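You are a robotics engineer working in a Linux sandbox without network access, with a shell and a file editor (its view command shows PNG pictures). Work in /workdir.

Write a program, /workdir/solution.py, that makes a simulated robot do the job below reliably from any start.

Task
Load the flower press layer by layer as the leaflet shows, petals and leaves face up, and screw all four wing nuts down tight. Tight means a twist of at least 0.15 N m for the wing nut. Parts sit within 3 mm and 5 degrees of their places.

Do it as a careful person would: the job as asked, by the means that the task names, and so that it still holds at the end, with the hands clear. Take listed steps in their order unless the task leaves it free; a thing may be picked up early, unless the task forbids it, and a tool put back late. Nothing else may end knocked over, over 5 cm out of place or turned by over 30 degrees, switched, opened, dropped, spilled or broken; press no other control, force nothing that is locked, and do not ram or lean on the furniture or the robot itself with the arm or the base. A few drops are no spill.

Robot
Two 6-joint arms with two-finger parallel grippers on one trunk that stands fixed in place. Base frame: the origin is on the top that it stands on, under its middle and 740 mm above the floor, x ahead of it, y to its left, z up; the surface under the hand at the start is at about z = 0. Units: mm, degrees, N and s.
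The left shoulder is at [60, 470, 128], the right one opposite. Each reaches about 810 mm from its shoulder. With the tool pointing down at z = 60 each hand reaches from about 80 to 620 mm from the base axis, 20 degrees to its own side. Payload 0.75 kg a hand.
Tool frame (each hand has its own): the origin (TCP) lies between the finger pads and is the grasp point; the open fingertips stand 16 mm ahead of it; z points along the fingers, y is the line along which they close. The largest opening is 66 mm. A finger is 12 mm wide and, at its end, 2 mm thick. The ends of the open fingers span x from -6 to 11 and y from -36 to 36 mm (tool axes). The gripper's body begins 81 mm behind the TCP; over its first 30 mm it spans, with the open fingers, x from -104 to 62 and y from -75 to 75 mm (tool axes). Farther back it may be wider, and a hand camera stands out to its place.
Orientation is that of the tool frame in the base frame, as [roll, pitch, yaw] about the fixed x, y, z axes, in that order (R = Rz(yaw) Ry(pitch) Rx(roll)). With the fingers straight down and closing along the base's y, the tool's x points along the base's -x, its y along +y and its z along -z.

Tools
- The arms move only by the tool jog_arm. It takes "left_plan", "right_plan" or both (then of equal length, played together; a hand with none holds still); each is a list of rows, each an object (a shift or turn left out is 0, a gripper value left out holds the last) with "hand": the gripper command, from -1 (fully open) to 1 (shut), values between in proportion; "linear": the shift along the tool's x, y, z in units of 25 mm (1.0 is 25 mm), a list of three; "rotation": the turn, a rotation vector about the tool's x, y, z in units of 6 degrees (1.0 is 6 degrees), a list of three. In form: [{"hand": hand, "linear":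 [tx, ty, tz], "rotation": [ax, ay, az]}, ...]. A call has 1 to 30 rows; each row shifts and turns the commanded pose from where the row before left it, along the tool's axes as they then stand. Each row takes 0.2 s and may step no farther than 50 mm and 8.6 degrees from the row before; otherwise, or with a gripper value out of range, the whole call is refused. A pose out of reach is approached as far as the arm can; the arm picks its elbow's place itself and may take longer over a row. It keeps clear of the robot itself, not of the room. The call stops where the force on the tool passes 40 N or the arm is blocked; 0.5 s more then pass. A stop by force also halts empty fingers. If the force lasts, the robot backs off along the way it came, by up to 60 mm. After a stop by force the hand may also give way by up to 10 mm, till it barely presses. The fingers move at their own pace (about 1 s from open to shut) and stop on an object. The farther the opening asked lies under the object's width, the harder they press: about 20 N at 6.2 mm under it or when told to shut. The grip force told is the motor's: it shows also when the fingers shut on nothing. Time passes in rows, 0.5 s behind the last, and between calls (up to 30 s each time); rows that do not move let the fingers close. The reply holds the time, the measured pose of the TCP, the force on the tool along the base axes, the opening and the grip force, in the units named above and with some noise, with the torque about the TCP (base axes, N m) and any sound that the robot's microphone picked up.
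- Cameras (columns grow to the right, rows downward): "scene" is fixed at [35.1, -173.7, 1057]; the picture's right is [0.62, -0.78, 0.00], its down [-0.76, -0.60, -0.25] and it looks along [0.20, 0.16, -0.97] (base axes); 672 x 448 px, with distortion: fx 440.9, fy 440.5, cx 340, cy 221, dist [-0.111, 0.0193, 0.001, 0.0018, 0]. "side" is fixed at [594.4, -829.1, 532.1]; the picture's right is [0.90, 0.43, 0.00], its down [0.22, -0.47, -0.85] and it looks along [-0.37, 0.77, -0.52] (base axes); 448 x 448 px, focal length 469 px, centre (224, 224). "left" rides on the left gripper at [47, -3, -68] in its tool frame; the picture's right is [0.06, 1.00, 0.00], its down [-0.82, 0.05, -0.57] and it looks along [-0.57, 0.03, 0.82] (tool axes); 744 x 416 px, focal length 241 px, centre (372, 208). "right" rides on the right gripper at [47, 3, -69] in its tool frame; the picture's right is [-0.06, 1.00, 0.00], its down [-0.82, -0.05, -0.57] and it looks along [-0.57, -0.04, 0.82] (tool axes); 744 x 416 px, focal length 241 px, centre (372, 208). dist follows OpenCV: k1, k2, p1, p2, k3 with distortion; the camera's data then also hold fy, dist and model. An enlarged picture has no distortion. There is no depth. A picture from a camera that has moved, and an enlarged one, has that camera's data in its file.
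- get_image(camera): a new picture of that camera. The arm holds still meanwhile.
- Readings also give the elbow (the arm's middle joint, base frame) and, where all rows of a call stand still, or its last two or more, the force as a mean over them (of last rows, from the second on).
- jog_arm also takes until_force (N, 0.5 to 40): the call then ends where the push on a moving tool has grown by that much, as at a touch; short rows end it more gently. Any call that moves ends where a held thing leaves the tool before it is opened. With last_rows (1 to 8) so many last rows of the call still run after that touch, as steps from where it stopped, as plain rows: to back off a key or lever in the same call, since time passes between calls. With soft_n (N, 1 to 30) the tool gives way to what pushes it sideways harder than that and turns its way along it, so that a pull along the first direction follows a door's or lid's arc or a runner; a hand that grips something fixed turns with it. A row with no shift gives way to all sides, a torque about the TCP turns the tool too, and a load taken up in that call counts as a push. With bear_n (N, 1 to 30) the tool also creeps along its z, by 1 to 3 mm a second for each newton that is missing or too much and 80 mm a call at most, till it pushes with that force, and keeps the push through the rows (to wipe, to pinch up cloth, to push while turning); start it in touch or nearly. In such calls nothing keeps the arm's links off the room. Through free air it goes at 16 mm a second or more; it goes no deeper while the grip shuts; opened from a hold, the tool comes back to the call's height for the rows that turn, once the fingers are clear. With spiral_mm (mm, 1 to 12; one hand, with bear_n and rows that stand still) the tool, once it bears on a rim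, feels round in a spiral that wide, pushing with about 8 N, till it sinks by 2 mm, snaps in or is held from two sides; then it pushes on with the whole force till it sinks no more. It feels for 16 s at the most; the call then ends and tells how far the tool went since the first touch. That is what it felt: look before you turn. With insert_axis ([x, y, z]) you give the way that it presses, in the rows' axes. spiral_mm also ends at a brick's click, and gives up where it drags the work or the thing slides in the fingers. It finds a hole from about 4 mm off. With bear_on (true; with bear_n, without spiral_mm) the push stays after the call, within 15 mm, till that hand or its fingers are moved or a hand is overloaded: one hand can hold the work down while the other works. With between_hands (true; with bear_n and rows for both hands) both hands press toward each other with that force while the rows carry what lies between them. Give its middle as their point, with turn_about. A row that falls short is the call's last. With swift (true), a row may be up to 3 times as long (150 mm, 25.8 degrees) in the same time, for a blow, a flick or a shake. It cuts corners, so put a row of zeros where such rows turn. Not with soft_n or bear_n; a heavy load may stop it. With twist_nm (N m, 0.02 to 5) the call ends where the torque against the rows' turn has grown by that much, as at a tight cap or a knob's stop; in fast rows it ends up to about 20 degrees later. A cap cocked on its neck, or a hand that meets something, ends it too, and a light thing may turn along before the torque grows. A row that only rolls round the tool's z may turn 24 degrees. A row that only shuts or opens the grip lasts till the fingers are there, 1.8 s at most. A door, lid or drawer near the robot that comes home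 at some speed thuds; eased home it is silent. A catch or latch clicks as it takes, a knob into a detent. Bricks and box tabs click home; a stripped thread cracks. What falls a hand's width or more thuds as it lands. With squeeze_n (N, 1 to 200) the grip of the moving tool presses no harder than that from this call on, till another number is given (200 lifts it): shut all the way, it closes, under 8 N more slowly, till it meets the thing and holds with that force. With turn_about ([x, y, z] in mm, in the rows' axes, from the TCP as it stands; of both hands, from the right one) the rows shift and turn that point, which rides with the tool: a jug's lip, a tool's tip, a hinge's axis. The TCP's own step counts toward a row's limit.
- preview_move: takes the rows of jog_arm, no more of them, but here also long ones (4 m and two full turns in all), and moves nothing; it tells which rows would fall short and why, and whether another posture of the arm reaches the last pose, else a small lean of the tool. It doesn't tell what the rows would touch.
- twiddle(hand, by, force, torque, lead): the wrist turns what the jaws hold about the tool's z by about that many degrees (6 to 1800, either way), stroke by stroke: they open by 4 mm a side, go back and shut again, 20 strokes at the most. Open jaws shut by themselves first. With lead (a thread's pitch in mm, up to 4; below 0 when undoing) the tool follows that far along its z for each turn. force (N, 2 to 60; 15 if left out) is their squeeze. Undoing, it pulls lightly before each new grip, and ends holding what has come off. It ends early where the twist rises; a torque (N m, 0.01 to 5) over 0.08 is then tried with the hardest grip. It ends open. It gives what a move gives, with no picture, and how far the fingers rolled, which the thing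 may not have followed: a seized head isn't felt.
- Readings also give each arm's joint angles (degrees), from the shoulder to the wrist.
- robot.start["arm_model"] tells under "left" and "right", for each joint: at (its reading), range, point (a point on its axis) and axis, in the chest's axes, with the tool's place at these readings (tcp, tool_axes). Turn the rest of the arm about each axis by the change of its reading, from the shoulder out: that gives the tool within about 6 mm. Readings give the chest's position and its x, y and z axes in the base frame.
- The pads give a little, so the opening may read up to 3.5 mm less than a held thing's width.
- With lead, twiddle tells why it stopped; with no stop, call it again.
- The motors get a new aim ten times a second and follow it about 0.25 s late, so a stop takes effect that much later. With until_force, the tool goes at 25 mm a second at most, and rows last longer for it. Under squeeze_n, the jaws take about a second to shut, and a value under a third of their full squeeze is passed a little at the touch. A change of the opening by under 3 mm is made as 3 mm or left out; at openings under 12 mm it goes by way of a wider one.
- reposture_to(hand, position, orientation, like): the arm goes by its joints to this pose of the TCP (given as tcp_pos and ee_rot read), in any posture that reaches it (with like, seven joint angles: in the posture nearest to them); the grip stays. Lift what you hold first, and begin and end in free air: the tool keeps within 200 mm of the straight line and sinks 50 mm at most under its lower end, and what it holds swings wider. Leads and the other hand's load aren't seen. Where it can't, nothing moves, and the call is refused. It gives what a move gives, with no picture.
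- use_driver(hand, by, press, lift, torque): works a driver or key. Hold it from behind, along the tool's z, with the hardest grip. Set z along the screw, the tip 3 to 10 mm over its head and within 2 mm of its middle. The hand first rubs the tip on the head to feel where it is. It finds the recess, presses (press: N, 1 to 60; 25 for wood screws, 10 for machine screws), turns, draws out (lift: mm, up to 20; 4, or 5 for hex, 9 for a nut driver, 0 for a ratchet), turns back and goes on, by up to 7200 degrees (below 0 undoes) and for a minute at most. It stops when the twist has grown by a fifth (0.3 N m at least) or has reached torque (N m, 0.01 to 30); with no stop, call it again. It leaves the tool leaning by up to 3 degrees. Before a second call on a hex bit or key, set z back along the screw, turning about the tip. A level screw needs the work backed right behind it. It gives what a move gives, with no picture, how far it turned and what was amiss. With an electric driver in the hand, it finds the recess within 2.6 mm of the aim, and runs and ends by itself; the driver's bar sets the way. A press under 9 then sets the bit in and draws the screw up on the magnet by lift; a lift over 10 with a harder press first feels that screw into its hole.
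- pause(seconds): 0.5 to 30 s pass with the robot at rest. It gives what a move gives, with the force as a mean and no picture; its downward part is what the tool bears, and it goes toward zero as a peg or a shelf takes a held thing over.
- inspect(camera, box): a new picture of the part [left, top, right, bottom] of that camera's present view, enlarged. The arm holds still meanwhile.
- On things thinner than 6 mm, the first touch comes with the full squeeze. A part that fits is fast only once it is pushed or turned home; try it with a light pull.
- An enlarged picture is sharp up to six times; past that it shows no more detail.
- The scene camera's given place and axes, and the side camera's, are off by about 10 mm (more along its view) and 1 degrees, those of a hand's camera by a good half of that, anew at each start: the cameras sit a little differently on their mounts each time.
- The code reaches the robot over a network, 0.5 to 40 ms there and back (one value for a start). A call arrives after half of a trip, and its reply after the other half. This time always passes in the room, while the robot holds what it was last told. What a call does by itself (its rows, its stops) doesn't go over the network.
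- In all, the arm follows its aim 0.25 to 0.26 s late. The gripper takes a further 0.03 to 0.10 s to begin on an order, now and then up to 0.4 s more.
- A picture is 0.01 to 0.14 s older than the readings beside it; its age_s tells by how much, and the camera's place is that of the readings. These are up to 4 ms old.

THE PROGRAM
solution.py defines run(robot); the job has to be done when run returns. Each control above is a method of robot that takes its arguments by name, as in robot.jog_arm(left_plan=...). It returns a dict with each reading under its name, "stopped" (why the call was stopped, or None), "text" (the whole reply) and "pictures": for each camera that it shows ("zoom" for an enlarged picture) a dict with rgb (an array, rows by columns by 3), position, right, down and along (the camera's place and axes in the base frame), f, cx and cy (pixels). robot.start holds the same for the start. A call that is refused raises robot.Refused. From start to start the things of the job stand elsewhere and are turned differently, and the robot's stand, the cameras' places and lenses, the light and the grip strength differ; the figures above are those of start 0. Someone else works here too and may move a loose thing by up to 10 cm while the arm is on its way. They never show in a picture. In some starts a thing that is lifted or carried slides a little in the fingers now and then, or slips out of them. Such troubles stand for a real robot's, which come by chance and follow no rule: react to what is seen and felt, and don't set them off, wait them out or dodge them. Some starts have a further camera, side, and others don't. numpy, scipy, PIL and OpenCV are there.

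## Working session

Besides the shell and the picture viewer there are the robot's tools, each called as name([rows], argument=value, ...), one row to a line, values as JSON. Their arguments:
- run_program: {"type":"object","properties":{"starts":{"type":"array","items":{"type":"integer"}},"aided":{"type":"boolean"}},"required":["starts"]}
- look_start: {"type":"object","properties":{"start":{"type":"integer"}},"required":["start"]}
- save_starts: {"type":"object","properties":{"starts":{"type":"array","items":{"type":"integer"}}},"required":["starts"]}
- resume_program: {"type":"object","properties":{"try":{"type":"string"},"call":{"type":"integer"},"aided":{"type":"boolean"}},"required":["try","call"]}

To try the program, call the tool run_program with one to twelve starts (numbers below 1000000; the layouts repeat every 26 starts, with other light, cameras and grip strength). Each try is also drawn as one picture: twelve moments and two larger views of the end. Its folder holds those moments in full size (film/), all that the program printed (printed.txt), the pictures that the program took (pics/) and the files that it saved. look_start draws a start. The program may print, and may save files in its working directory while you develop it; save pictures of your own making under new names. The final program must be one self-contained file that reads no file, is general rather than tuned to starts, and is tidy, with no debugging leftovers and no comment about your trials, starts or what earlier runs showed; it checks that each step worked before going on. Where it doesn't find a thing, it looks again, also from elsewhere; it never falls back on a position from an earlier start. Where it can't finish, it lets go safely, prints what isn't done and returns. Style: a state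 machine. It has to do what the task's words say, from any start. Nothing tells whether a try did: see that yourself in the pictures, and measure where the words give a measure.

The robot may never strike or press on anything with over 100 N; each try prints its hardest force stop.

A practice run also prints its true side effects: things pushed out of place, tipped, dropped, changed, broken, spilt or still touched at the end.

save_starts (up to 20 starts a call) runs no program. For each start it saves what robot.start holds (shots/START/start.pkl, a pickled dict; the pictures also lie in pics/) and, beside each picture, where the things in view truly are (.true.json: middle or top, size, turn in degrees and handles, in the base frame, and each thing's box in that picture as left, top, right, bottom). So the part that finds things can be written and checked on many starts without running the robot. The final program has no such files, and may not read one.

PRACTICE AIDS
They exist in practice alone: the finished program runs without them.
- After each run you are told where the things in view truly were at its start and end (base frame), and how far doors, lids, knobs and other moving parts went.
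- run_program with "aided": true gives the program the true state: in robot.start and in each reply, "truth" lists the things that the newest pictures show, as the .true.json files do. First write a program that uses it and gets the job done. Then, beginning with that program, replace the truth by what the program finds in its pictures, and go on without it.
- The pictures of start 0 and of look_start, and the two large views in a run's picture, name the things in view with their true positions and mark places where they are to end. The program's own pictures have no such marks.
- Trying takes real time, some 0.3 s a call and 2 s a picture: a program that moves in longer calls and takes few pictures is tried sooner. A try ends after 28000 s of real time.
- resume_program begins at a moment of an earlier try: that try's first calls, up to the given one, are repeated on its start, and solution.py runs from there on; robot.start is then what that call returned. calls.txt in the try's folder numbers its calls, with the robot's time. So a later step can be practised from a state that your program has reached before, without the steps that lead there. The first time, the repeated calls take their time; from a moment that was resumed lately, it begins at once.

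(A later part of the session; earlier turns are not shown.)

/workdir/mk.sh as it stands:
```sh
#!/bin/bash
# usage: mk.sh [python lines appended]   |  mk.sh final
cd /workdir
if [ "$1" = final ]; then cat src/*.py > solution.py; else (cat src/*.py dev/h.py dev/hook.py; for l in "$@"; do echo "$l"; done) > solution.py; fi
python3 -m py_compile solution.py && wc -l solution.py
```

```bash
cd /workdir && cat src/e_a_room.py src/e_b_arm.py src/g_plan.py
```

```text
# ---------------------------------------------------------------------------
# A map of how high things stand on the table
# ---------------------------------------------------------------------------
MAST = np.array([-12.0, 0.0])
LEFT_WALL = 600


def off_mat(shot):
    """Tells which pixels show something else than the mat, the least red thing there is."""
    redness = shot.colours[..., 0] - shot.colours[..., 1]
    return (redness > np.percentile(redness[shot.clear > 0], 20) + 0.11).astype(np.uint8)


def disc(radius):
    return cv2.getStructuringElement(cv2.MORPH_ELLIPSE, (2 * radius + 1, 2 * radius + 1))


class Room:
    """The table is free where it has been seen bare. What else has been seen is
    taken to be as high as the rack, or to rise like the leaflet at the far side."""

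    CORNER, SIZE, CELL = np.array([-150.0, -800.0]), (360, 640), 2.5
    CLUTTER, UNSEEN, FAR_SIDE = 25, 90, 480
    ROBOT = [(0, 0, 46, 36), (0, 0, 33, 76)] + [(60, y, *size) for y in (470, -470) for size in ((125, 25), (68, 200))]

    def __init__(self):
        self.x, self.y = self.CORNER[:, None, None] + np.indices(self.SIZE) * self.CELL
        self.forget()
        self.build()

    def forget(self):
        self.seen, self.bare = np.zeros(self.SIZE, bool), np.zeros(self.SIZE, bool)

    def carve(self, shot, things):
        """Learns from a picture; the table under and behind the known things is bare."""
        covered = off_mat(shot)
        for thing in things:
            covered &= 1 - shot.silhouette(thing.shape, thing.pose, shot.focal / 70)
        points = carry(inverse(shot.camera), np.c_[self.x.ravel(), self.y.ravel(), np.zeros(self.x.size)])
        seen = (shot.shows(points) & (points[:, 2] < 650)).reshape(self.SIZE)
        covered = shot.sample(shot.pixels(points).reshape(*self.SIZE, 2), covered.astype(np.float32)) > 0.5
        covered = cv2.morphologyEx((covered & seen).astype(np.uint8), cv2.MORPH_OPEN, disc(1))
        self.seen |= seen
        self.bare |= seen & (cv2.morphologyEx(covered, cv2.MORPH_CLOSE, disc(5)) == 0)

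    def build(self):
        heights = np.where(self.bare, 0, np.where(self.seen, self.CLUTTER, self.UNSEEN)).astype(np.float32)
        for row in np.flatnonzero(self.x[:, 0] > self.FAR_SIDE):
            heights[row] = np.where(self.bare[row], 0, np.maximum(heights[row], heights[row - 1] + 1.5 * self.CELL))
        for x, y, radius, height in self.ROBOT:
            heights[np.hypot(self.x - x, self.y - y) < radius] = height
        self.fixed = heights
        self.space = cv2.distanceTransform((heights == 0).astype(np.uint8), cv2.DIST_L2, 5) * self.CELL
        self.furnish([])

    def furnish(self, things):
        """Draws the things that the hand has to keep clear of."""
        heights = self.fixed.copy()
        solids = [carry(thing.pose, solid.corners) for thing in things
                  for solid in thing.shape.solids + thing.shape.screens]
        for corners in solids:
            layer = np.zeros(self.SIZE, np.float32)
            cv2.fillConvexPoly(layer, cv2.convexHull(np.fliplr(self.cells(corners)).astype(np.int32)), corners[:, 2].max())
            np.maximum(heights, layer, out=heights)
        self.tight, self.snug, self.wide = (cv2.dilate(heights, disc(cells)) for cells in (1, 3, 7))

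    def cells(self, points):
        return np.clip(np.rint((points[..., :2] - self.CORNER) / self.CELL).astype(int), 0, np.subtract(self.SIZE, 1))

    def at(self, grid, points):
        cells = self.cells(points)
        return grid[cells[..., 0], cells[..., 1]]

    def intrusion(self, points, margin):
        """How far points come into a margin over the things, or near the mast or the wall."""
        over = (3 * self.at(self.snug, points) + self.at(self.wide, points)) / 4 + margin - points[:, 2]
        beside = np.maximum(35 + margin - np.linalg.norm(points[:, :2] - MAST, axis=1), points[:, 1] - LEFT_WALL)
        return max(0, over.max(), beside.max())

    def crowding(self, points, floor):
        """How many finger points are in things that stand higher than a floor."""
        heights = self.at(self.tight, points)
        return ((heights > floor) & (heights + 1 > points[:, 2])).sum()


# ---------------------------------------------------------------------------
# Moving an arm and looking with its camera
# ---------------------------------------------------------------------------
class Trouble(Exception):
    """A step did not work."""


def camera_of(picture):
    pose = shift(*picture["position"])
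    pose[:3, :3] = Rotation.from_matrix(np.c_[picture["right"], picture["down"], picture["along"]]).as_matrix()
    return pose


def eased(count):
    """Shares of a way, row by row, that begin and end gently."""
    share = np.arange(1, count + 1) / count
    return share ** 2 * (3 - 2 * share)


class Arm:
    """One arm. Its aim is the joint angles last commanded. The joints trail the
    aim by a lag, which is steady as long as the tool keeps going down; so every
    exact move comes from above. Its load is the part that it carries, and its
    hold that part's pose in the tool's frame."""

    APPROACH = (0.6, 1, 1, 0.65, 0.35, 0.15, 0.04, 0, 0)
    USUAL_LAG = np.array([0, 0.5, 0, 0, 0.2, 0])

    def __init__(self, robot, side, room):
        self.robot, self.side, self.room = robot, side, room
        self.opening = OPEN
        self.load, self.hold = None, None
        self.lag = self.USUAL_LAG
        self.read(robot.start)
        self.aim, self.aim_known = self.joints - self.lag, False
        picture = robot.get_image(camera=side)["pictures"][side]
        self.body = Body(side, inverse(forward(side, self.joints)[0]) @ camera_of(picture))
        self.lens = picture["f"], np.array([picture["cx"], picture["cy"]]), np.flip(picture["rgb"].shape[:2])

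    def read(self, reply):
        told = shift(*reply[self.side + "_tcp_pos"])
        told[:3, :3] = Rotation.from_euler("xyz", reply[self.side + "_ee_rot"], degrees=True).as_matrix()
        self.joints = backward(self.side, told)
        if self.joints is None:
            self.joints = np.delete(reply[self.side + "_joint angles"], 2)
        self.gap = reply[self.side + "_finger_gap"]
        self.force = np.array(reply[self.side + "_wrist_force"])
        self.torque = np.array(reply[self.side + "_torque"])

    @property
    def tool(self):
        return self.body.tool(self.joints)

    @property
    def goal(self):
        return self.body.tool(self.aim + self.lag)

    @property
    def carried(self):
        """The pose of the load."""
        return self.tool @ self.hold

    def solve(self, tool):
        """The readings for a tool pose; None where the arm cannot take it."""
        joints = self.body.joints(tool)
        if joints is None or (joints < JOINT_LOW[self.side]).any() or (joints > JOINT_HIGH).any():
            return None
        return joints

    def effort(self, tool, gap=OPEN, floor=0):
        """How ill a tool pose suits the arm and the room; infinite if it is out of reach."""
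        joints = self.solve(tool)
        if joints is None:
            return np.inf
        return (strain(joints) + 5 * self.room.intrusion(carry(tool, HAND_POINTS), 4)
                + 3 * self.room.crowding(carry(tool, finger_points(gap)), floor))

    def need(self, tool):
        joints = self.solve(tool)
        if joints is None:
            raise Trouble(f"the {self.side} arm cannot reach {np.rint(tool[:3, 3])}")
        return joints

    def send(self, aims, **options):
        """Plays joint aims, a row for each. Returns why the arm stopped short, or None."""
        rows = []
        for aim in aims:
            whole = to_twist(inverse(forward(self.side, self.aim)[0]) @ forward(self.side, aim)[0])
            only_roll = abs(aim - self.aim)[:5].max() < 1e-9
            count = 1 + int(max(np.linalg.norm(whole[:3]) / 46, np.linalg.norm(whole[3:]) / DEG / (23 if only_roll else 8.2)))
            for joints in np.linspace(self.aim, aim, count + 1)[1:]:
                step = to_twist(inverse(forward(self.side, self.aim)[0]) @ forward(self.side, joints)[0])
                rows.append({"hand": float(1 - 2 * self.opening / OPEN), "linear": (step[:3] / 25).round(6).tolist(),
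                             "rotation": (step[3:] / DEG / 6).round(6).tolist()})
                self.aim = joints
        for first in range(0, len(rows), 30):
            reply = self.robot.jog_arm(**{self.side + "_plan": rows[first:first + 30]}, **options)
            self.read(reply)
            if reply["stopped"] or abs(self.joints - self.aim).max() > 6:
                self.aim, self.aim_known = self.joints, False
                return reply["stopped"] or "the arm fell short"
        return None

    def play(self, aims):
        stopped = self.send(aims)
        if stopped:
            raise Trouble(stopped)

    def renew_aim(self):
        """A stop leaves the commanded pose uncertain; in free air it is set anew."""
        if not self.aim_known:
            told = forward(self.side, self.aim)[0]
            try:
                self.read(self.robot.reposture_to(
                    hand=self.side, position=told[:3, 3].tolist(), like=np.insert(self.aim, 2, 0).tolist(),
                    orientation=Rotation.from_matrix(told[:3, :3]).as_euler("xyz", degrees=True).tolist()))
                self.aim_known = True
            except self.robot.Refused:
                pass

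    def line(self, tool, pace):
        """Aims along a straight line to a tool pose, at about so many mm a row."""
        first = self.goal
        way, swing = tool[:3, 3] - first[:3, 3], to_twist(inverse(first) @ tool) * [0, 0, 0, 1, 1, 1]
        count = 3 + int(max(np.linalg.norm(way) / pace, np.linalg.norm(swing) / DEG / 5))
        aims = []
        for share in eased(count):
            joints = self.body.joints(shift(*way * share) @ first @ from_twist(swing * share))
            if joints is None or joints[2] < JOINT_LOW[self.side][2] - 8:
                break
            aims.append(joints - self.lag)
        return aims or [self.aim]

    def rise(self, height, pace=25):
        """Lifts the tool straight up to a height, or as far as the arm allows."""
        if self.tool[2, 3] < height - 8:
            self.play(self.line(shift(z=height + 8 - self.goal[2, 3]) @ self.goal, pace))
            self.renew_aim()

    def swing(self, joints, rest=0):
        """Goes by the joints, which bows the way upward and outward."""
        target = joints - self.lag
        poses = [forward(self.side, aim)[0] for aim in np.linspace(self.aim, target, 7)]
        steps = np.array([to_twist(inverse(a) @ b) for a, b in zip(poses, poses[1:])])
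        count = 3 + int(6 * max(np.linalg.norm(steps[:, :3], axis=1).max() / 30,
                                np.linalg.norm(steps[:, 3:], axis=1).max() / DEG / 5.4))
        legs = 1 + count // 28
        for end in np.linspace(self.aim, target, legs + 1)[1:]:
            aims = self.aim + np.outer(eased(min(28, count // legs + 2 * (legs > 1))), end - self.aim)
            self.play(list(aims) + [end] * (rest if np.allclose(end, target) else 0))

    def raised(self, joints, height):
        """The joints with the tool at a height or above; where the arm is too short, it tips back."""
        tool = self.body.tool(joints)
        lift = height - tool[2, 3]
        if lift <= 0:
            return joints
        above = self.solve(shift(z=lift) @ tool)
        return joints - [0, lift / apart(tool, SHOULDERS[self.side]) / DEG, 0, 0, 0, 0] if above is None else above

    def route(self, joints):
        """The lowest way to some joints on which hand and load are clear of all things."""
        points = [HAND_POINTS, finger_points(self.gap)[::3]]
        if self.load:
            corners = carry(self.hold, self.load.shape.corners)
            points += [np.linspace(corners, corners.mean(0), 4).reshape(-1, 3)]
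        points, here = np.vstack(points), self.aim + self.lag
        hub = np.array([35, 0, 90, 0, 90, 0.0])
        hubs = [np.r_[hub[:5], roll] for roll in (here[5], joints[5])]
        best = np.inf, None
        for height, by_hub in itertools.product((40, 60, 80, 100, 120, 145, 170, 200, 240), (False, True)):
            detour = height / 20 + 12 * by_hub
            if detour < best[0]:
                stops = [self.raised(here, height), *hubs * by_hub, self.raised(joints, height)]
                way = np.vstack([np.linspace(a, b, 2 + int(abs((b - a) * [3, 3, 3, 1, 1, 1]).max() / 7))
                                 for a, b in zip(stops, stops[1:])])
                worst = max(self.room.intrusion(carry(self.body.tool(q), points), 28) for q in way)
                best = min(best, (detour + 2 * worst, stops), key=lambda option: option[0])
        return best[1]

    def travel(self, tool):
        """Goes to a tool pose, over all things on the way, and comes to rest."""
        joints = self.need(tool)
        stops = self.route(joints)
        self.rise(self.body.tool(stops[0])[2, 3])
        self.renew_aim()
        self.lag = self.USUAL_LAG
        for stop in stops[1:]:
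            if min(abs(stop - joints).max(), abs(stop - self.aim - self.lag).max()) > 0.5:
                self.swing(stop)
        self.swing(joints, rest=2)
        self.lag = (self.joints - self.aim) * [0, 1, 1, 0, 1, 0]

    def settle(self, tool, tolerance=0.7, tries=6):
        """Comes down to a tool pose again and again, learning the lag, till it is there."""
        joints = self.need(tool)
        above = self.solve(shift(z=32) @ tool)
        lift = np.zeros(6) if above is None else above - joints
        lift[1] = min(lift[1], -2.5)
        for attempt in range(tries):
            self.play([joints - self.lag + lift * share for share in self.APPROACH])
            lag, miss = self.joints - self.aim, self.tool[:3, 3] - tool[:3, 3]
            if np.hypot(*miss[:2]) < tolerance and abs(miss[2]) < 3:
                break
            self.lag = self.lag + (lag - self.lag) * (0.5 if attempt else 0.8)
        self.lag = lag

    def lower(self, tool, pace=9, **options):
        """Goes on down to a tool pose. Returns why it stopped short, or None."""
        aims = self.line(tool, pace)
        return self.send(aims + aims[-1:], **options)

    def creep(self, tool, pace=9):
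        """Like lower, but the last mm are made step by step, so as not to overshoot."""
        stopped = self.lower(shift(z=3) @ tool, pace)
        for _ in range(6):
            over = self.tool[2, 3] - tool[2, 3]
            if stopped or over < 0.6:
                break
            stopped = self.send(self.line(shift(z=-min(over, 1.5)) @ self.goal, pace)[-1:])
        return stopped

    def ease(self):
        """Takes the downward push off the tool; the joints' friction keeps it in place."""
        self.play(self.line(shift(z=4) @ self.goal, 9)[-1:])

    def grip(self, opening, **options):
        self.opening = opening
        return self.send([self.aim], **options)

    def shoot(self, points=None, box=None):
        """A picture: the whole view, a box of it, or the part around some points."""
        focal, middle, size = self.lens
        if points is not None:
            seen = carry(inverse(self.tool @ self.body.mount), points)
            pixels = np.clip(seen[:, :2] / np.maximum(seen[:, 2:], 20) * focal + middle, 0, size)
            half = np.clip(max(np.ptp(pixels, axis=0) / size), 1 / 6, 1) * size / 2
            centre = np.clip((pixels.min(0) + pixels.max(0)) / 2, half, size - half)
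            box = np.r_[centre - half, centre + half] if half[0] < 0.45 * size[0] else None
        if box is None:
            picture = self.robot.get_image(camera=self.side)["pictures"][self.side]
        else:
            picture = self.robot.inspect(camera=self.side, box=[float(v) for v in box])["pictures"]["zoom"]
        shot = Shot(picture, self.joints, self.tool @ self.body.mount)
        shot.cover(fingers(self.gap, True), self.tool, 1)
        return shot

    def shoot_at(self, shape, pose, margin):
        """A picture of a thing and of a margin around it."""
        corners = carry(pose, shape.corners)
        return self.shoot(np.vstack([corners + offset for offset in at_height(rectangle(margin, margin), 0)]))

    def viewpoint(self, point, yaw, lean, distance):
        """The tool pose that has a point in the middle of the camera's free field."""
        tool = pointing_down(yaw, lean)
        return shift(*(point - carry(tool @ self.body.mount, np.array([0, -0.45, 0.893]) * distance))) @ tool


# ---------------------------------------------------------------------------
# Choosing among ways to do a thing, and where the press should stand
# ---------------------------------------------------------------------------
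PLANK_EDGE = at_height(np.vstack([PLANK, outline_points(PLANK, 12)[0]]), 0)


def easiest(options, effort, limit=80):
    """Of options (bias, choice), the choice with the least bias plus effort."""
    least, best = limit, None
    for bias, choice in sorted(options, key=lambda option: option[0]):
        if bias >= least:
            break
        cost = bias + effort(choice)
        if cost < least:
            least, best = cost, choice
    if best is None:
        raise Trouble("there is no room for the hand")
    return best


def awkwardness(pose, with_left, margin=0):
    """By how many mm the press stands too far for exact work, or too near the mast."""
    studs = carry(pose, at_height(STUDS, 0))
    cost = (max(0, max(apart(stud, SHOULDERS["right"]) for stud in studs) - 515 + margin)
            + 3 * max(0, 170 + margin - min(apart(stud, MAST) for stud in studs)))
    if with_left:
        cost += min(strain_of_laying(pose @ turn(2, flip), margin) for flip in (0, 180))
    return cost


def strain_of_laying(seat, margin):
    """How far the left wrist would be too far out, too twisted or too near the mast in laying a sheet."""
    reach = carry(seat, [75, 0, 0]) - SHOULDERS["left"]
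    return (max(0, np.hypot(*reach[:2]) - 520 + margin)
            + 2 * max(0, abs(wrap(yaw_of(seat) - bearing(reach))) - 142 + margin)
            + 3 * max(0, 70 + margin - apart(carry(seat, [170, 0, 0]), MAST)))


class Pull:
    """One stud is pulled straight to a point, and the press trails it."""

    TRAIL = 126.0

    def __init__(self, pose, number, station):
        self.number = number
        self.start, self.end = (carry(place, [*STUDS[number], 0]) for place in (pose, station))
        way, length = self.end - self.start, apart(self.start, self.end)
        first = wrap(bearing(self.start - pose[:3, 3]) - bearing(way))
        self.path = []
        for share in np.linspace(0, 1, 2 + int(length / 15))[1:]:
            angle = 2 * np.arctan(np.tan(first * DEG / 2) * np.exp(-share * length / self.TRAIL)) / DEG
            self.path.append(level(*(self.start + way * share), yaw_of(pose) + angle - first) @ shift(*-STUDS[number]))
        self.length, self.arm, self.grip = length, None, None

    def choose_grip(self, arms, height):
        """Returns the effort of the best grip. The stud only holds if the fingers close along the pull."""
        grips = [(arm, pinch(height, bearing(self.end - self.start) + side, lean, 4), abs(lean) / 10)
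                 for arm in arms for side in (90, -90) for lean in (0, 20, -20)]
        efforts = [bias + max(arm.effort(shift(*point) @ grip, floor=STUD_TOP + 1) for point in (self.start, self.end))
                   for arm, grip, bias in grips]
        self.arm, self.grip, _ = grips[np.argmin(efforts)]
        return min(efforts)


def plan_drag(press, arms, parts, stuck, with_left):
    """The best pulls that take the press to a better place, and the parts in their
    way or close to that place. Parts that are stuck cannot be taken away."""
    room, plans, options = arms[0].room, {}, []

    def clearance(pose):
        return room.at(room.space, carry(pose, PLANK_EDGE)).min()

    def badness(pose):
        return awkwardness(pose, with_left, 10) + sum(max(0, 60 - distance(part, [pose])) for part in stuck)

    margin, present = min(16, clearance(press.pose) - 1), badness(press.pose)
    for x, y, swing in itertools.product(range(180, 361, 15), range(-200, 21, 15), range(-90, 91, 15)):
        station = level(x, y, 0, yaw_of(press.pose) + swing)
        cost = badness(station)
        if cost < present - 5 and clearance(station) > margin:
            cost += max(0, 45 - room.at(room.space, carry(station, at_height(STUDS, 0))).min())
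            options += [(cost + apart(station, press.pose) / 30 + abs(swing) / 15, (station, k)) for k in range(4)]

    def effort(option):
        station, number = option
        pulls = [Pull(press.pose, number, station)]
        while len(pulls) < 3:
            pull = max((Pull(pulls[-1].path[-1], k, station) for k in range(4)), key=lambda pull: pull.length)
            if pull.length < 10:
                break
            pulls.append(pull)
        path = [pose for pull in pulls for pose in pull.path]
        if (pulls[0].length < 10 or min(map(clearance, path)) < margin
                or any(distance(part, path) < min(8, distance(part, [press.pose])) for part in stuck)):
            return np.inf
        plans[id(option)] = pulls, [part for part in parts if part not in stuck
                                    and (distance(part, path) < 18 or distance(part, path[-1:]) < 40)]
        return (sum(2 + pull.choose_grip(arms, press.top + 15) / 3 for pull in pulls)
                + 3 * len(plans[id(option)][1]) + max(0, awkwardness(path[-1], with_left) - awkwardness(station, with_left)))

    return plans[id(easiest(options, effort, 300))]


def distance(part, path):
    """How near a part is to the press on a path."""
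    points = carry(part.pose, PLANK_EDGE if part.kind is BOARD else part.shape.corners)
    return min(np.maximum(abs(carry(inverse(pose), points)[:, :2]) - PLANK[1], 0).sum(1).min() for pose in path)
```

```bash
cd /workdir && cat dev/h.py dev/hook.py && ./mk.sh 'STOP_AT=lambda j: j.troubles.total()>4'
```

```text
import pickle,os,sys,time,glob
np.set_printoptions(precision=2,suppress=True,linewidth=200)
def D(t): return t*[1,1,1,1/DEG,1/DEG,1/DEG]
class Proxy:
    """counts calls, keeps newest truth"""
    def __init__(s,r,n=0): s.r=r; s.n=n; s.start=r.start; s.Refused=r.Refused; s.truth=r.start.get('truth'); s.t=r.start.get('t',0); s.last=None
    def __getattr__(s,k):
        f=getattr(s.r,k)
        def g(**a):
            s.n+=1; x=f(**a); s.t=x.get('t',s.t); s.last=x
            with open('log.txt','a') as o:
                sd='left' if ('left_plan' in a or a.get('hand')=='left' or a.get('camera')=='left') else 'right'
                extra=[l for l in x['text'].split('\n') if not l.startswith(('t:','left_','right_','chest','left joints','right joints','stops so far'))]
                print(s.n,k,s.t,sd,len(a.get(sd+'_plan',[])),{u:v for u,v in a.items() if not u.endswith('plan') and u not in('box','like','orientation','position','camera')},*[x.get(sd+u,'') for u in('_tcp_pos','_joint angles','_wrist_force','_torque','_finger_gap','_grip_force')],*(extra if k not in('inspect','get_image') else []),file=o)
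            if x.get('truth') is not None and x.get('pictures'): s.truth=x['truth']
            if x.get('stopped') and 'held thing' not in x['stopped']: print(f'   [{s.n}] {k} stopped:',x['stopped'][:150])
            if x.get('sound') or 'ound' in x['text'].replace('round','').replace('found',''): print(f'   [{s.n}] sound:',[l for l in x['text'].split('\n') if 'ound' in l])
            return x
        return g
def _named(): return {id(v):k for k,v in globals().items() if isinstance(v,Shape) or (isinstance(v,type) and v.__module__==Shape.__module__)}
def dump(obj,path):
    N=_named()
    class P(pickle.Pickler):
        def persistent_id(s,o):
            if isinstance(o,Proxy): return 'ROBOT'
            return N.get(id(o))
    with open(path,'wb') as f: P(f,4).dump(obj)
def load(path,robot=None):
    class U(pickle.Unpickler):
        def persistent_load(s,k): return robot if k=='ROBOT' else globals()[k]
    return U(open(path,'rb')).load()
def overlay(fit,text=''):
    im=np.ascontiguousarray(fit.shot.rgb[...,::-1]).copy()
    if fit.count>=12:
        for p,o in zip(fit.shot.pixels(carry(fit.view,fit.edges.points)),fit.hits): cv2.circle(im,tuple(np.round(p*16).astype(int)),14,(0,255,0) if o else (0,0,255),-1,cv2.LINE_AA,4)
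    cv2.putText(im,f'{text} s={fit.score:.2f} n={fit.count}',(3,410),0,.6,(255,0,255),2)
    return im
def P6(T): return '(%.1f %.1f %.1f y%.1f t%.1f)'%(*T[:3,3],yaw_of(T),tilt_of(T))
def keep(robot,fit,text):
    os.makedirs('ov',exist_ok=True); cv2.imwrite(f'ov/{robot.n:04d}_{text}.jpg',overlay(fit,text))
    print(f'  [{robot.n}] {text} s={fit.score:.2f} n={fit.count} {P6(fit.pose)}')
def true_of(robot,name,pose):
    c=[t for t in robot.truth or [] if name in t['name']]
    if not c: return None
    t=min(c,key=lambda t:np.hypot(*(np.array(t['centre'][:2])-pose[:2,3])))
    return {k:v for k,v in t.items() if k not in('box','size')}


# ======== development hooks ========
STOP_AT=None
def _named(): return {id(v):k for k,v in globals().items() if isinstance(v,(Shape,Kind)) or (isinstance(v,type) and v.__module__==Shape.__module__)}
def dump(obj,path):
    N=_named()
    class P(pickle.Pickler):
        def persistent_id(s,o):
            if isinstance(o,Proxy): return 'ROBOT'
            if isinstance(o,State): return 'State.'+o.name
            return N.get(id(o))
    import gzip
    with gzip.open(path,'wb',1) as f: P(f,4).dump(obj)
def load(path,robot=None):
    import gzip
    class U(pickle.Unpickler):
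        def persistent_load(s,k): return robot if k=='ROBOT' else State[k[6:]] if k.startswith('State.') else globals()[k]
    return U(gzip.open(path,'rb')).load()
def LOG(*a):
    with open('trace.txt','a') as o: print(f'[{JOB.robot.n} {JOB.robot.t:.0f}s]',*a,file=o)
def _shape_name(sh):
    for k in (CARD,PINK,GREEN,WHITE,PAD,BOARD,COLLAR,NUT):
        if k.shape is sh: return k.name.replace(' ','_')
    return 'press' if len(sh.solids)>3 else 'stud' if len(sh.solids)==1 else 'fingers'
JOB=None
def install(job):
    global JOB; JOB=job
    os.makedirs('ov',exist_ok=True); os.makedirs('st',exist_ok=True); os.makedirs('sh',exist_ok=True)
    best={}
    def flush():
        for (n,name),(f,who) in best.items():
            cv2.imwrite(f'ov/{n:04d}_{name}.jpg',overlay(f,f'{n} {who} {name}'))
            with open('trace.txt','a') as o: print(f'    [{n}] {who} {name} s={f.score:.2f} n={f.count} {P6(f.pose)}',getattr(f,'looks',''),file=o)
        best.clear()
    init=Fit.__init__
    def fit_init(s,shot,shape,guess,*a,**k):
        init(s,shot,shape,guess,*a,**k); key=(shot.n,_shape_name(shape))
        fr=sys._getframe(1)
        while fr.f_code.co_name in('<genexpr>','best_fit','attempt','fit_wood','spot','spot_nut'): fr=fr.f_back
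        if key not in best or s.score>=best[key][0].score: best[key]=(s,fr.f_code.co_name)
    Fit.__init__=fit_init
    shoot=Arm.shoot
    def arm_shoot(a,*x,**k):
        flush(); s=shoot(a,*x,**k); s.n=job.robot.n
        with open(f'sh/{s.n:04d}.pkl','wb') as f: pickle.dump(dict(n=s.n,side=a.side,joints=s.joints,camera=s.camera,focal=s.focal,middle=s.middle,gap=a.gap,tool=a.tool,state=job.state.name,box=k.get('box'),truth=job.robot.truth,png=cv2.imencode('.jpg',s.rgb,[1,97,cv2.IMWRITE_JPEG_SAMPLING_FACTOR,cv2.IMWRITE_JPEG_SAMPLING_FACTOR_444])[1]),f)
        return s
    Arm.shoot=arm_shoot
    creep=Arm.creep
    def arm_creep(a,tool,*x):
        n=job.robot.n; r=creep(a,tool,*x); flush(); LOG('   creep',job.robot.n-n,'calls, miss',a.tool[:3,3]-tool[:3,3]); return r
    Arm.creep=arm_creep
    def wrapstate(st):
        f=getattr(Job,st.name.lower())
        def g(self):
            flush()
            if st is not State.CHOOSE:
                LOG('==',st.name,self.arm.side,'L%d C%d N%d'%(len(self.press.layers),len(self.press.collars),len(self.press.nuts)),P6(self.press.pose) if self.press.pose is not None else '')
                dump(self,f'st/{self.robot.n:04d}_{st.name}.pkl')
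                if STOP_AT and STOP_AT(self): print('stop at',st.name,self.robot.n,self.robot.t); return State.DONE
            try: return f(self)
            except Trouble as e: flush(); LOG('!! TROUBLE',e); print(f'[{self.robot.n}]',end=' '); raise
            finally:
                flush()
                if st is State.SURVEY: LOG('parts',*[f'{p.kind.name}{P6(p.pose)}' for p in self.parts if (p.kind in SHEETS)==(self.arm is self.left)])
                if st is State.CALIBRATE: LOG('misfits',np.round(self.calibration.misfits),self.arm.body.errors)
        setattr(Job,st.name.lower(),g)
    for st in State:
        if st is not State.DONE: wrapstate(st)
RESUME=None; FIX=None
def run(robot):
    if RESUME:
        n=int(os.path.basename(RESUME)[:4]); robot=Proxy(robot,n); job=load(RESUME,robot); job.mind(); job.troubles=Counter(); job.choices=Counter(); FIX and FIX(job)
    else: robot=Proxy(robot); job=Job(robot)
    install(job); job.run(); print('calls',robot.n,'time',robot.t)
2112 solution.py
```

run_program(starts=[0,2,3,5,7,4], aided=true)

```text
start 0: the program ran to its end; ended at 901 s after 495 calls; force stops 0; side effects: none; picture: runs/046_start0/film.png
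truly, at the start (base frame, mm): press base middle [299.0, -99.0, 37.0], turned -4.0 degrees; press card middle [181.0, 56.0, 18.0], turned 9.0 degrees; blotter middle [338.0, 177.0, 17.0], turned 9.0 degrees; press card middle [165.0, 144.0, 18.0], turned 11.0 degrees; blotter middle [305.0, 354.0, 17.0], turned 12.0 degrees; press card middle [148.0, 233.0, 18.0], turned 12.0 degrees; blotter middle [354.0, 88.0, 17.0], turned 12.0 degrees; press card middle [132.0, 321.0, 18.0], turned 9.0 degrees; press pad middle [321.0, 265.0, 19.0], turned 11.0 degrees; top board middle [465.0, -259.0, 19.0], turned -82.0 degrees; collar middle [464.0, -47.0, 5.0], turned -123.0 degrees; collar middle [186.0, -185.0, 5.0], turned -80.0 degrees; collar middle [292.0, -318.0, 5.0], turned -16.0 degrees; collar middle [274.0, -276.0, 5.0], turned -7.0 degrees; wing nut middle [129.0, -61.0, 7.0], turned 88.0 degrees; wing nut middle [191.0, -244.0, 7.0], turned -99.0 degrees
truly, at the end (base frame, mm): press base middle [260.0, -65.0, 37.0], turned -19.0 degrees; press card middle [261.0, -63.0, 23.0], turned 161.0 degrees; blotter middle [261.0, -63.0, 26.0], turned 161.0 degrees; press card middle [261.0, -63.0, 28.0], turned 161.0 degrees; blotter middle [261.0, -63.0, 31.0], turned 161.0 degrees; press card middle [260.0, -63.0, 33.0], turned 162.0 degrees; blotter middle [261.0, -63.0, 36.0], turned 161.0 degrees; press card middle [132.0, 321.0, 18.0], turned 9.0 degrees; press pad middle [321.0, 265.0, 19.0], turned 11.0 degrees; top board middle [465.0, -259.0, 19.0], turned -82.0 degrees; collar middle [464.0, -47.0, 5.0], turned -123.0 degrees; collar middle [186.0, -185.0, 5.0], turned -80.0 degrees; collar middle [292.0, -318.0, 5.0], turned -16.0 degrees; collar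 middle [274.0, -276.0, 5.0], turned -7.0 degrees; wing nut middle [129.0, -61.0, 7.0], turned 88.0 degrees; wing nut middle [191.0, -244.0, 7.0], turned -99.0 degrees
[392] LAY_LAYER: the left arm cannot reach [142. 325.  85.]
[416] LAY_LAYER: the left arm cannot reach [142. 325.  86.]
[440] LAY_LAYER: the left arm cannot reach [141. 325.  86.]
[471] LAY_LAYER: no card is to be seen
[495] LAY_LAYER: the left arm cannot reach [142. 324.  85.]
stop at RECOVER 495 901.1
calls 495 time 901.1

start 2: the program ran to its end; ended at 865 s after 521 calls; force stops 0; side effects: none; picture: runs/046_start2/film.png
truly, at the start (base frame, mm): press base middle [304.0, 70.0, 37.0], turned -169.0 degrees; press card middle [243.0, 240.0, 18.0], turned -8.0 degrees; blotter middle [428.0, 308.0, 17.0], turned -8.0 degrees; press card middle [254.0, 329.0, 18.0], turned -7.0 degrees; blotter middle [450.0, 487.0, 17.0], turned -5.0 degrees; press card middle [265.0, 419.0, 18.0], turned -5.0 degrees; blotter middle [418.0, 219.0, 17.0], turned -5.0 degrees; press card middle [276.0, 508.0, 18.0], turned -8.0 degrees; press pad middle [439.0, 397.0, 19.0], turned -7.0 degrees; top board middle [425.0, -143.0, 19.0], turned 145.0 degrees; collar middle [187.0, -258.0, 5.0], turned 115.0 degrees; collar middle [476.0, -27.0, 5.0], turned 87.0 degrees; collar middle [328.0, -366.0, 5.0], turned 156.0 degrees; collar middle [70.0, -188.0, 5.0], turned -84.0 degrees; wing nut middle [113.0, -12.0, 7.0], turned -163.0 degrees; wing nut middle [287.0, -109.0, 7.0], turned 163.0 degrees
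truly, at the end (base frame, mm): press base middle [215.0, -67.0, 37.0], turned -124.0 degrees; press card middle [213.0, -65.0, 23.0], turned 56.0 degrees; blotter middle [213.0, -65.0, 26.0], turned -125.0 degrees; press card middle [213.0, -66.0, 28.0], turned 56.0 degrees; blotter middle [213.0, -65.0, 31.0], turned 56.0 degrees; press card middle [214.0, -65.0, 33.0], turned 56.0 degrees; blotter middle [214.0, -67.0, 36.0], turned -125.0 degrees; press card middle [190.0, 32.0, 2.0], turned 51.0 degrees; press pad middle [439.0, 398.0, 19.0], turned -7.0 degrees; top board middle [425.0, -143.0, 19.0], turned 145.0 degrees; collar middle [187.0, -258.0, 5.0], turned 115.0 degrees; collar middle [476.0, -27.0, 5.0], turned 87.0 degrees; collar middle [328.0, -366.0, 5.0], turned 156.0 degrees; collar middle [70.0, -188.0, 5.0], turned -84.0 degrees; wing nut middle [113.0, -12.0, 7.0], turned -163.0 degrees; wing nut middle [260.0, -305.0, 10.0], turned -148.0 degrees
[424] LAY_LAYER: stopped in row 24 (left hand): the held thing left the tool; the commanded pose is now the measured one
[452] LAY_LAYER: no card is to be seen
[475] LAY_LAYER: no card is to be seen
[498] LAY_LAYER: no card is to be seen
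[521] LAY_LAYER: no card is to be seen
stop at RECOVER 521 864.8
calls 521 time 864.8

start 3: the program ran to its end; ended at 1831 s after 1134 calls; force stops 0; side effects: none; picture: runs/046_start3/film.png
truly, at the start (base frame, mm): press base middle [374.0, -107.0, 37.0], turned 107.0 degrees; press card middle [187.0, 94.0, 18.0], turned -10.0 degrees; blotter middle [374.0, 157.0, 17.0], turned -10.0 degrees; press card middle [200.0, 183.0, 18.0], turned -9.0 degrees; blotter middle [401.0, 335.0, 17.0], turned -7.0 degrees; press card middle [213.0, 272.0, 18.0], turned -7.0 degrees; blotter middle [361.0, 68.0, 17.0], turned -7.0 degrees; press card middle [227.0, 361.0, 18.0], turned -10.0 degrees; press pad middle [388.0, 246.0, 19.0], turned -9.0 degrees; top board middle [453.0, -347.0, 19.0], turned 162.0 degrees; collar middle [488.0, -90.0, 5.0], turned 101.0 degrees; collar middle [276.0, -132.0, 5.0], turned -32.0 degrees; collar middle [167.0, -192.0, 5.0], turned 78.0 degrees; collar middle [148.0, -149.0, 5.0], turned 5.0 degrees; wing nut middle [213.0, -257.0, 7.0], turned 65.0 degrees; wing nut middle [261.0, -193.0, 7.0], turned 161.0 degrees
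truly, at the end (base frame, mm): press base middle [232.0, -63.0, 37.0], turned 141.0 degrees; press card middle [234.0, -62.0, 24.0], turned 140.0 degrees; blotter middle [233.0, -63.0, 26.0], turned -40.0 degrees; press card middle [232.0, -62.0, 28.0], turned 140.0 degrees; blotter middle [232.0, -62.0, 31.0], turned 140.0 degrees; press card middle [231.0, -62.0, 33.0], turned 140.0 degrees; blotter middle [231.0, -63.0, 36.0], turned -40.0 degrees; press card middle [232.0, -63.0, 38.0], turned 140.0 degrees; press pad middle [233.0, -63.0, 42.0], turned -39.0 degrees; top board middle [232.0, -63.0, 64.0], turned -39.0 degrees; collar middle [298.0, -80.0, 61.0], turned 162.0 degrees; collar middle [167.0, -46.0, 61.0], turned 39.0 degrees; collar middle [263.0, -123.0, 61.0], turned 139.0 degrees; collar middle [201.0, -2.0, 62.0], turned 76.0 degrees; wing nut middle [263.0, -123.0, 76.0], turned -85.0 degrees; wing nut middle [201.0, -2.0, 76.0], turned -72.0 degrees
[65] MOVE_PRESS: the collar is not where it was
[889] FETCH_PART: the wing nut has not stayed where it was put
[1046] FETCH_PART: the wing nut is not in the fingers as it should be
[1089] FETCH_PART: the wing nut is not in the fingers as it should be
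[1134] FETCH_PART: the wing nut is not in the fingers as it should be
stop at RECOVER 1134 1830.9
calls 1134 time 1830.9

start 5: the program ran to its end; ended at 1679 s after 1010 calls; force stops 0; side effects: none; picture: runs/046_start5/film.png
truly, at the start (base frame, mm): press base middle [443.0, -244.0, 37.0], turned 3.0 degrees; press card middle [193.0, 207.0, 18.0], turned -16.0 degrees; blotter middle [386.0, 249.0, 17.0], turned -16.0 degrees; press card middle [216.0, 294.0, 18.0], turned -15.0 degrees; blotter middle [432.0, 423.0, 17.0], turned -13.0 degrees; press card middle [239.0, 381.0, 18.0], turned -13.0 degrees; blotter middle [363.0, 162.0, 17.0], turned -13.0 degrees; press card middle [262.0, 468.0, 18.0], turned -16.0 degrees; press pad middle [409.0, 336.0, 19.0], turned -15.0 degrees; top board middle [429.0, -409.0, 19.0], turned -156.0 degrees; collar middle [417.0, -157.0, 5.0], turned -44.0 degrees; collar middle [274.0, 35.0, 5.0], turned -128.0 degrees; collar middle [350.0, 2.0, 5.0], turned -132.0 degrees; collar middle [293.0, -238.0, 5.0], turned 154.0 degrees; wing nut middle [415.0, -94.0, 7.0], turned 150.0 degrees; wing nut middle [273.0, -196.0, 7.0], turned -178.0 degrees
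truly, at the end (base frame, mm): press base middle [269.0, -65.0, 37.0], turned -35.0 degrees; press card middle [269.0, -65.0, 24.0], turned 143.0 degrees; blotter middle [270.0, -64.0, 26.0], turned 144.0 degrees; press card middle [271.0, -64.0, 28.0], turned 144.0 degrees; blotter middle [268.0, -66.0, 31.0], turned 144.0 degrees; press card middle [269.0, -64.0, 33.0], turned 145.0 degrees; blotter middle [270.0, -64.0, 36.0], turned 144.0 degrees; press card middle [270.0, -64.0, 38.0], turned 144.0 degrees; press pad middle [269.0, -66.0, 42.0], turned 144.0 degrees; top board middle [269.0, -66.0, 64.0], turned 144.0 degrees; collar middle [203.0, -52.0, 61.0], turned 19.0 degrees; collar middle [303.0, -124.0, 61.0], turned -153.0 degrees; collar middle [235.0, -6.0, 61.0], turned -101.0 degrees; collar middle [335.0, -78.0, 61.0], turned -149.0 degrees; wing nut middle [412.0, -177.0, 7.0], turned 83.0 degrees; wing nut middle [304.0, -124.0, 76.0], turned -88.0 degrees
[299] SIGHT_PRESS: the pink blotter does not lie in its place
[323] LAY_LAYER: no pink blotter is to be seen
[719] SET_COLLAR: the collar is not where it was
[925] FETCH_PART: the wing nut has not stayed where it was put
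[1010] FETCH_PART: the wing nut has not stayed where it was put
stop at RECOVER 1010 1678.9
calls 1010 time 1678.9

start 7: the program ran to its end; ended at 1795 s after 1090 calls; force stops 0; side effects: press nut is still touched; picture: runs/046_start7/film.png
truly, at the start (base frame, mm): press base middle [127.0, -61.0, 37.0], turned 102.0 degrees; press card middle [252.0, 125.0, 18.0], turned 2.0 degrees; blotter middle [422.0, 225.0, 17.0], turned 2.0 degrees; press card middle [246.0, 215.0, 18.0], turned 4.0 degrees; blotter middle [411.0, 405.0, 17.0], turned 5.0 degrees; press card middle [240.0, 304.0, 18.0], turned 5.0 degrees; blotter middle [427.0, 136.0, 17.0], turned 5.0 degrees; press card middle [235.0, 394.0, 18.0], turned 2.0 degrees; press pad middle [416.0, 315.0, 19.0], turned 4.0 degrees; top board middle [435.0, -305.0, 19.0], turned -127.0 degrees; collar middle [270.0, -387.0, 5.0], turned 34.0 degrees; collar middle [265.0, -440.0, 5.0], turned -133.0 degrees; collar middle [305.0, -120.0, 5.0], turned 145.0 degrees; collar middle [455.0, -117.0, 5.0], turned 174.0 degrees; wing nut middle [151.0, -217.0, 7.0], turned 41.0 degrees; wing nut middle [233.0, -246.0, 7.0], turned 21.0 degrees
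truly, at the end (base frame, mm): press base middle [194.0, -63.0, 37.0], turned 55.0 degrees; press card middle [193.0, -62.0, 24.0], turned 56.0 degrees; blotter middle [193.0, -63.0, 26.0], turned 56.0 degrees; press card middle [194.0, -62.0, 28.0], turned 56.0 degrees; blotter middle [193.0, -62.0, 31.0], turned 56.0 degrees; press card middle [193.0, -62.0, 33.0], turned 56.0 degrees; blotter middle [192.0, -62.0, 36.0], turned -124.0 degrees; press card middle [195.0, -63.0, 38.0], turned 55.0 degrees; press pad middle [195.0, -63.0, 42.0], turned 56.0 degrees; top board middle [194.0, -63.0, 64.0], turned -124.0 degrees; collar middle [206.0, 4.0, 61.0], turned 113.0 degrees; collar middle [182.0, -130.0, 61.0], turned -78.0 degrees; collar middle [251.0, -28.0, 61.0], turned -152.0 degrees; collar middle [136.0, -98.0, 61.0], turned -111.0 degrees; wing nut middle [252.0, -28.0, 76.0], turned 102.0 degrees; wing nut middle [135.0, -98.0, 76.0], turned -69.0 degrees
[913] RUN_DOWN: the nut is not to be seen on its stud
[947] RUN_DOWN: the nut is not to be seen on its stud
[975] RUN_DOWN: the nut is not to be seen on its stud
[1003] RUN_DOWN: the nut is not to be seen on its stud
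[1090] FETCH_PART: the wing nut is not in the fingers as it should be
stop at RECOVER 1090 1795.0
calls 1090 time 1795.0

start 4: the program ran to its end; ended at 1441 s after 886 calls; force stops 0; side effects: none; picture: runs/046_start4/film.png
truly, at the start (base frame, mm): press base middle [336.0, 77.0, 37.0], turned 159.0 degrees; press card middle [256.0, 234.0, 18.0], turned 1.0 degrees; blotter middle [427.0, 332.0, 17.0], turned 1.0 degrees; press card middle [251.0, 324.0, 18.0], turned 3.0 degrees; blotter middle [419.0, 512.0, 17.0], turned 4.0 degrees; press card middle [247.0, 414.0, 18.0], turned 4.0 degrees; blotter middle [431.0, 242.0, 17.0], turned 4.0 degrees; press card middle [243.0, 504.0, 18.0], turned 1.0 degrees; press pad middle [423.0, 422.0, 19.0], turned 3.0 degrees; top board middle [448.0, -100.0, 19.0], turned 106.0 degrees; collar middle [162.0, 166.0, 5.0], turned -81.0 degrees; collar middle [282.0, -87.0, 5.0], turned 96.0 degrees; collar middle [87.0, -199.0, 5.0], turned -6.0 degrees; collar middle [364.0, -218.0, 5.0], turned -79.0 degrees; wing nut middle [73.0, -39.0, 7.0], turned -145.0 degrees; wing nut middle [308.0, -129.0, 7.0], turned 87.0 degrees
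truly, at the end (base frame, mm): press base middle [232.0, -56.0, 37.0], turned 161.0 degrees; press card middle [233.0, -55.0, 23.0], turned 160.0 degrees; blotter middle [233.0, -54.0, 26.0], turned -19.0 degrees; press card middle [233.0, -54.0, 28.0], turned 161.0 degrees; blotter middle [233.0, -54.0, 31.0], turned 161.0 degrees; press card middle [233.0, -56.0, 33.0], turned 161.0 degrees; blotter middle [231.0, -55.0, 35.0], turned -19.0 degrees; press card middle [233.0, -55.0, 38.0], turned 161.0 degrees; press pad middle [233.0, -55.0, 42.0], turned 161.0 degrees; top board middle [232.0, -56.0, 63.0], turned -19.0 degrees; collar middle [300.0, -51.0, 61.0], turned 43.0 degrees; collar middle [183.0, -10.0, 61.0], turned 180.0 degrees; collar middle [282.0, -103.0, 61.0], turned 48.0 degrees; collar middle [165.0, -62.0, 61.0], turned 5.0 degrees; wing nut middle [73.0, -39.0, 7.0], turned -145.0 degrees; wing nut middle [211.0, -220.0, 7.0], turned 88.0 degrees
[171] MOVE_PRESS: the wing nut has not stayed where it was put
[479] LAY_LAYER: no card is to be seen
[528] LAY_LAYER: the card hangs aslant in the fingers
[860] FETCH_PART: there is no room for the hand
[886] FETCH_PART: there is no room for the hand
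stop at RECOVER 886 1441.0
calls 886 time 1441.0
```

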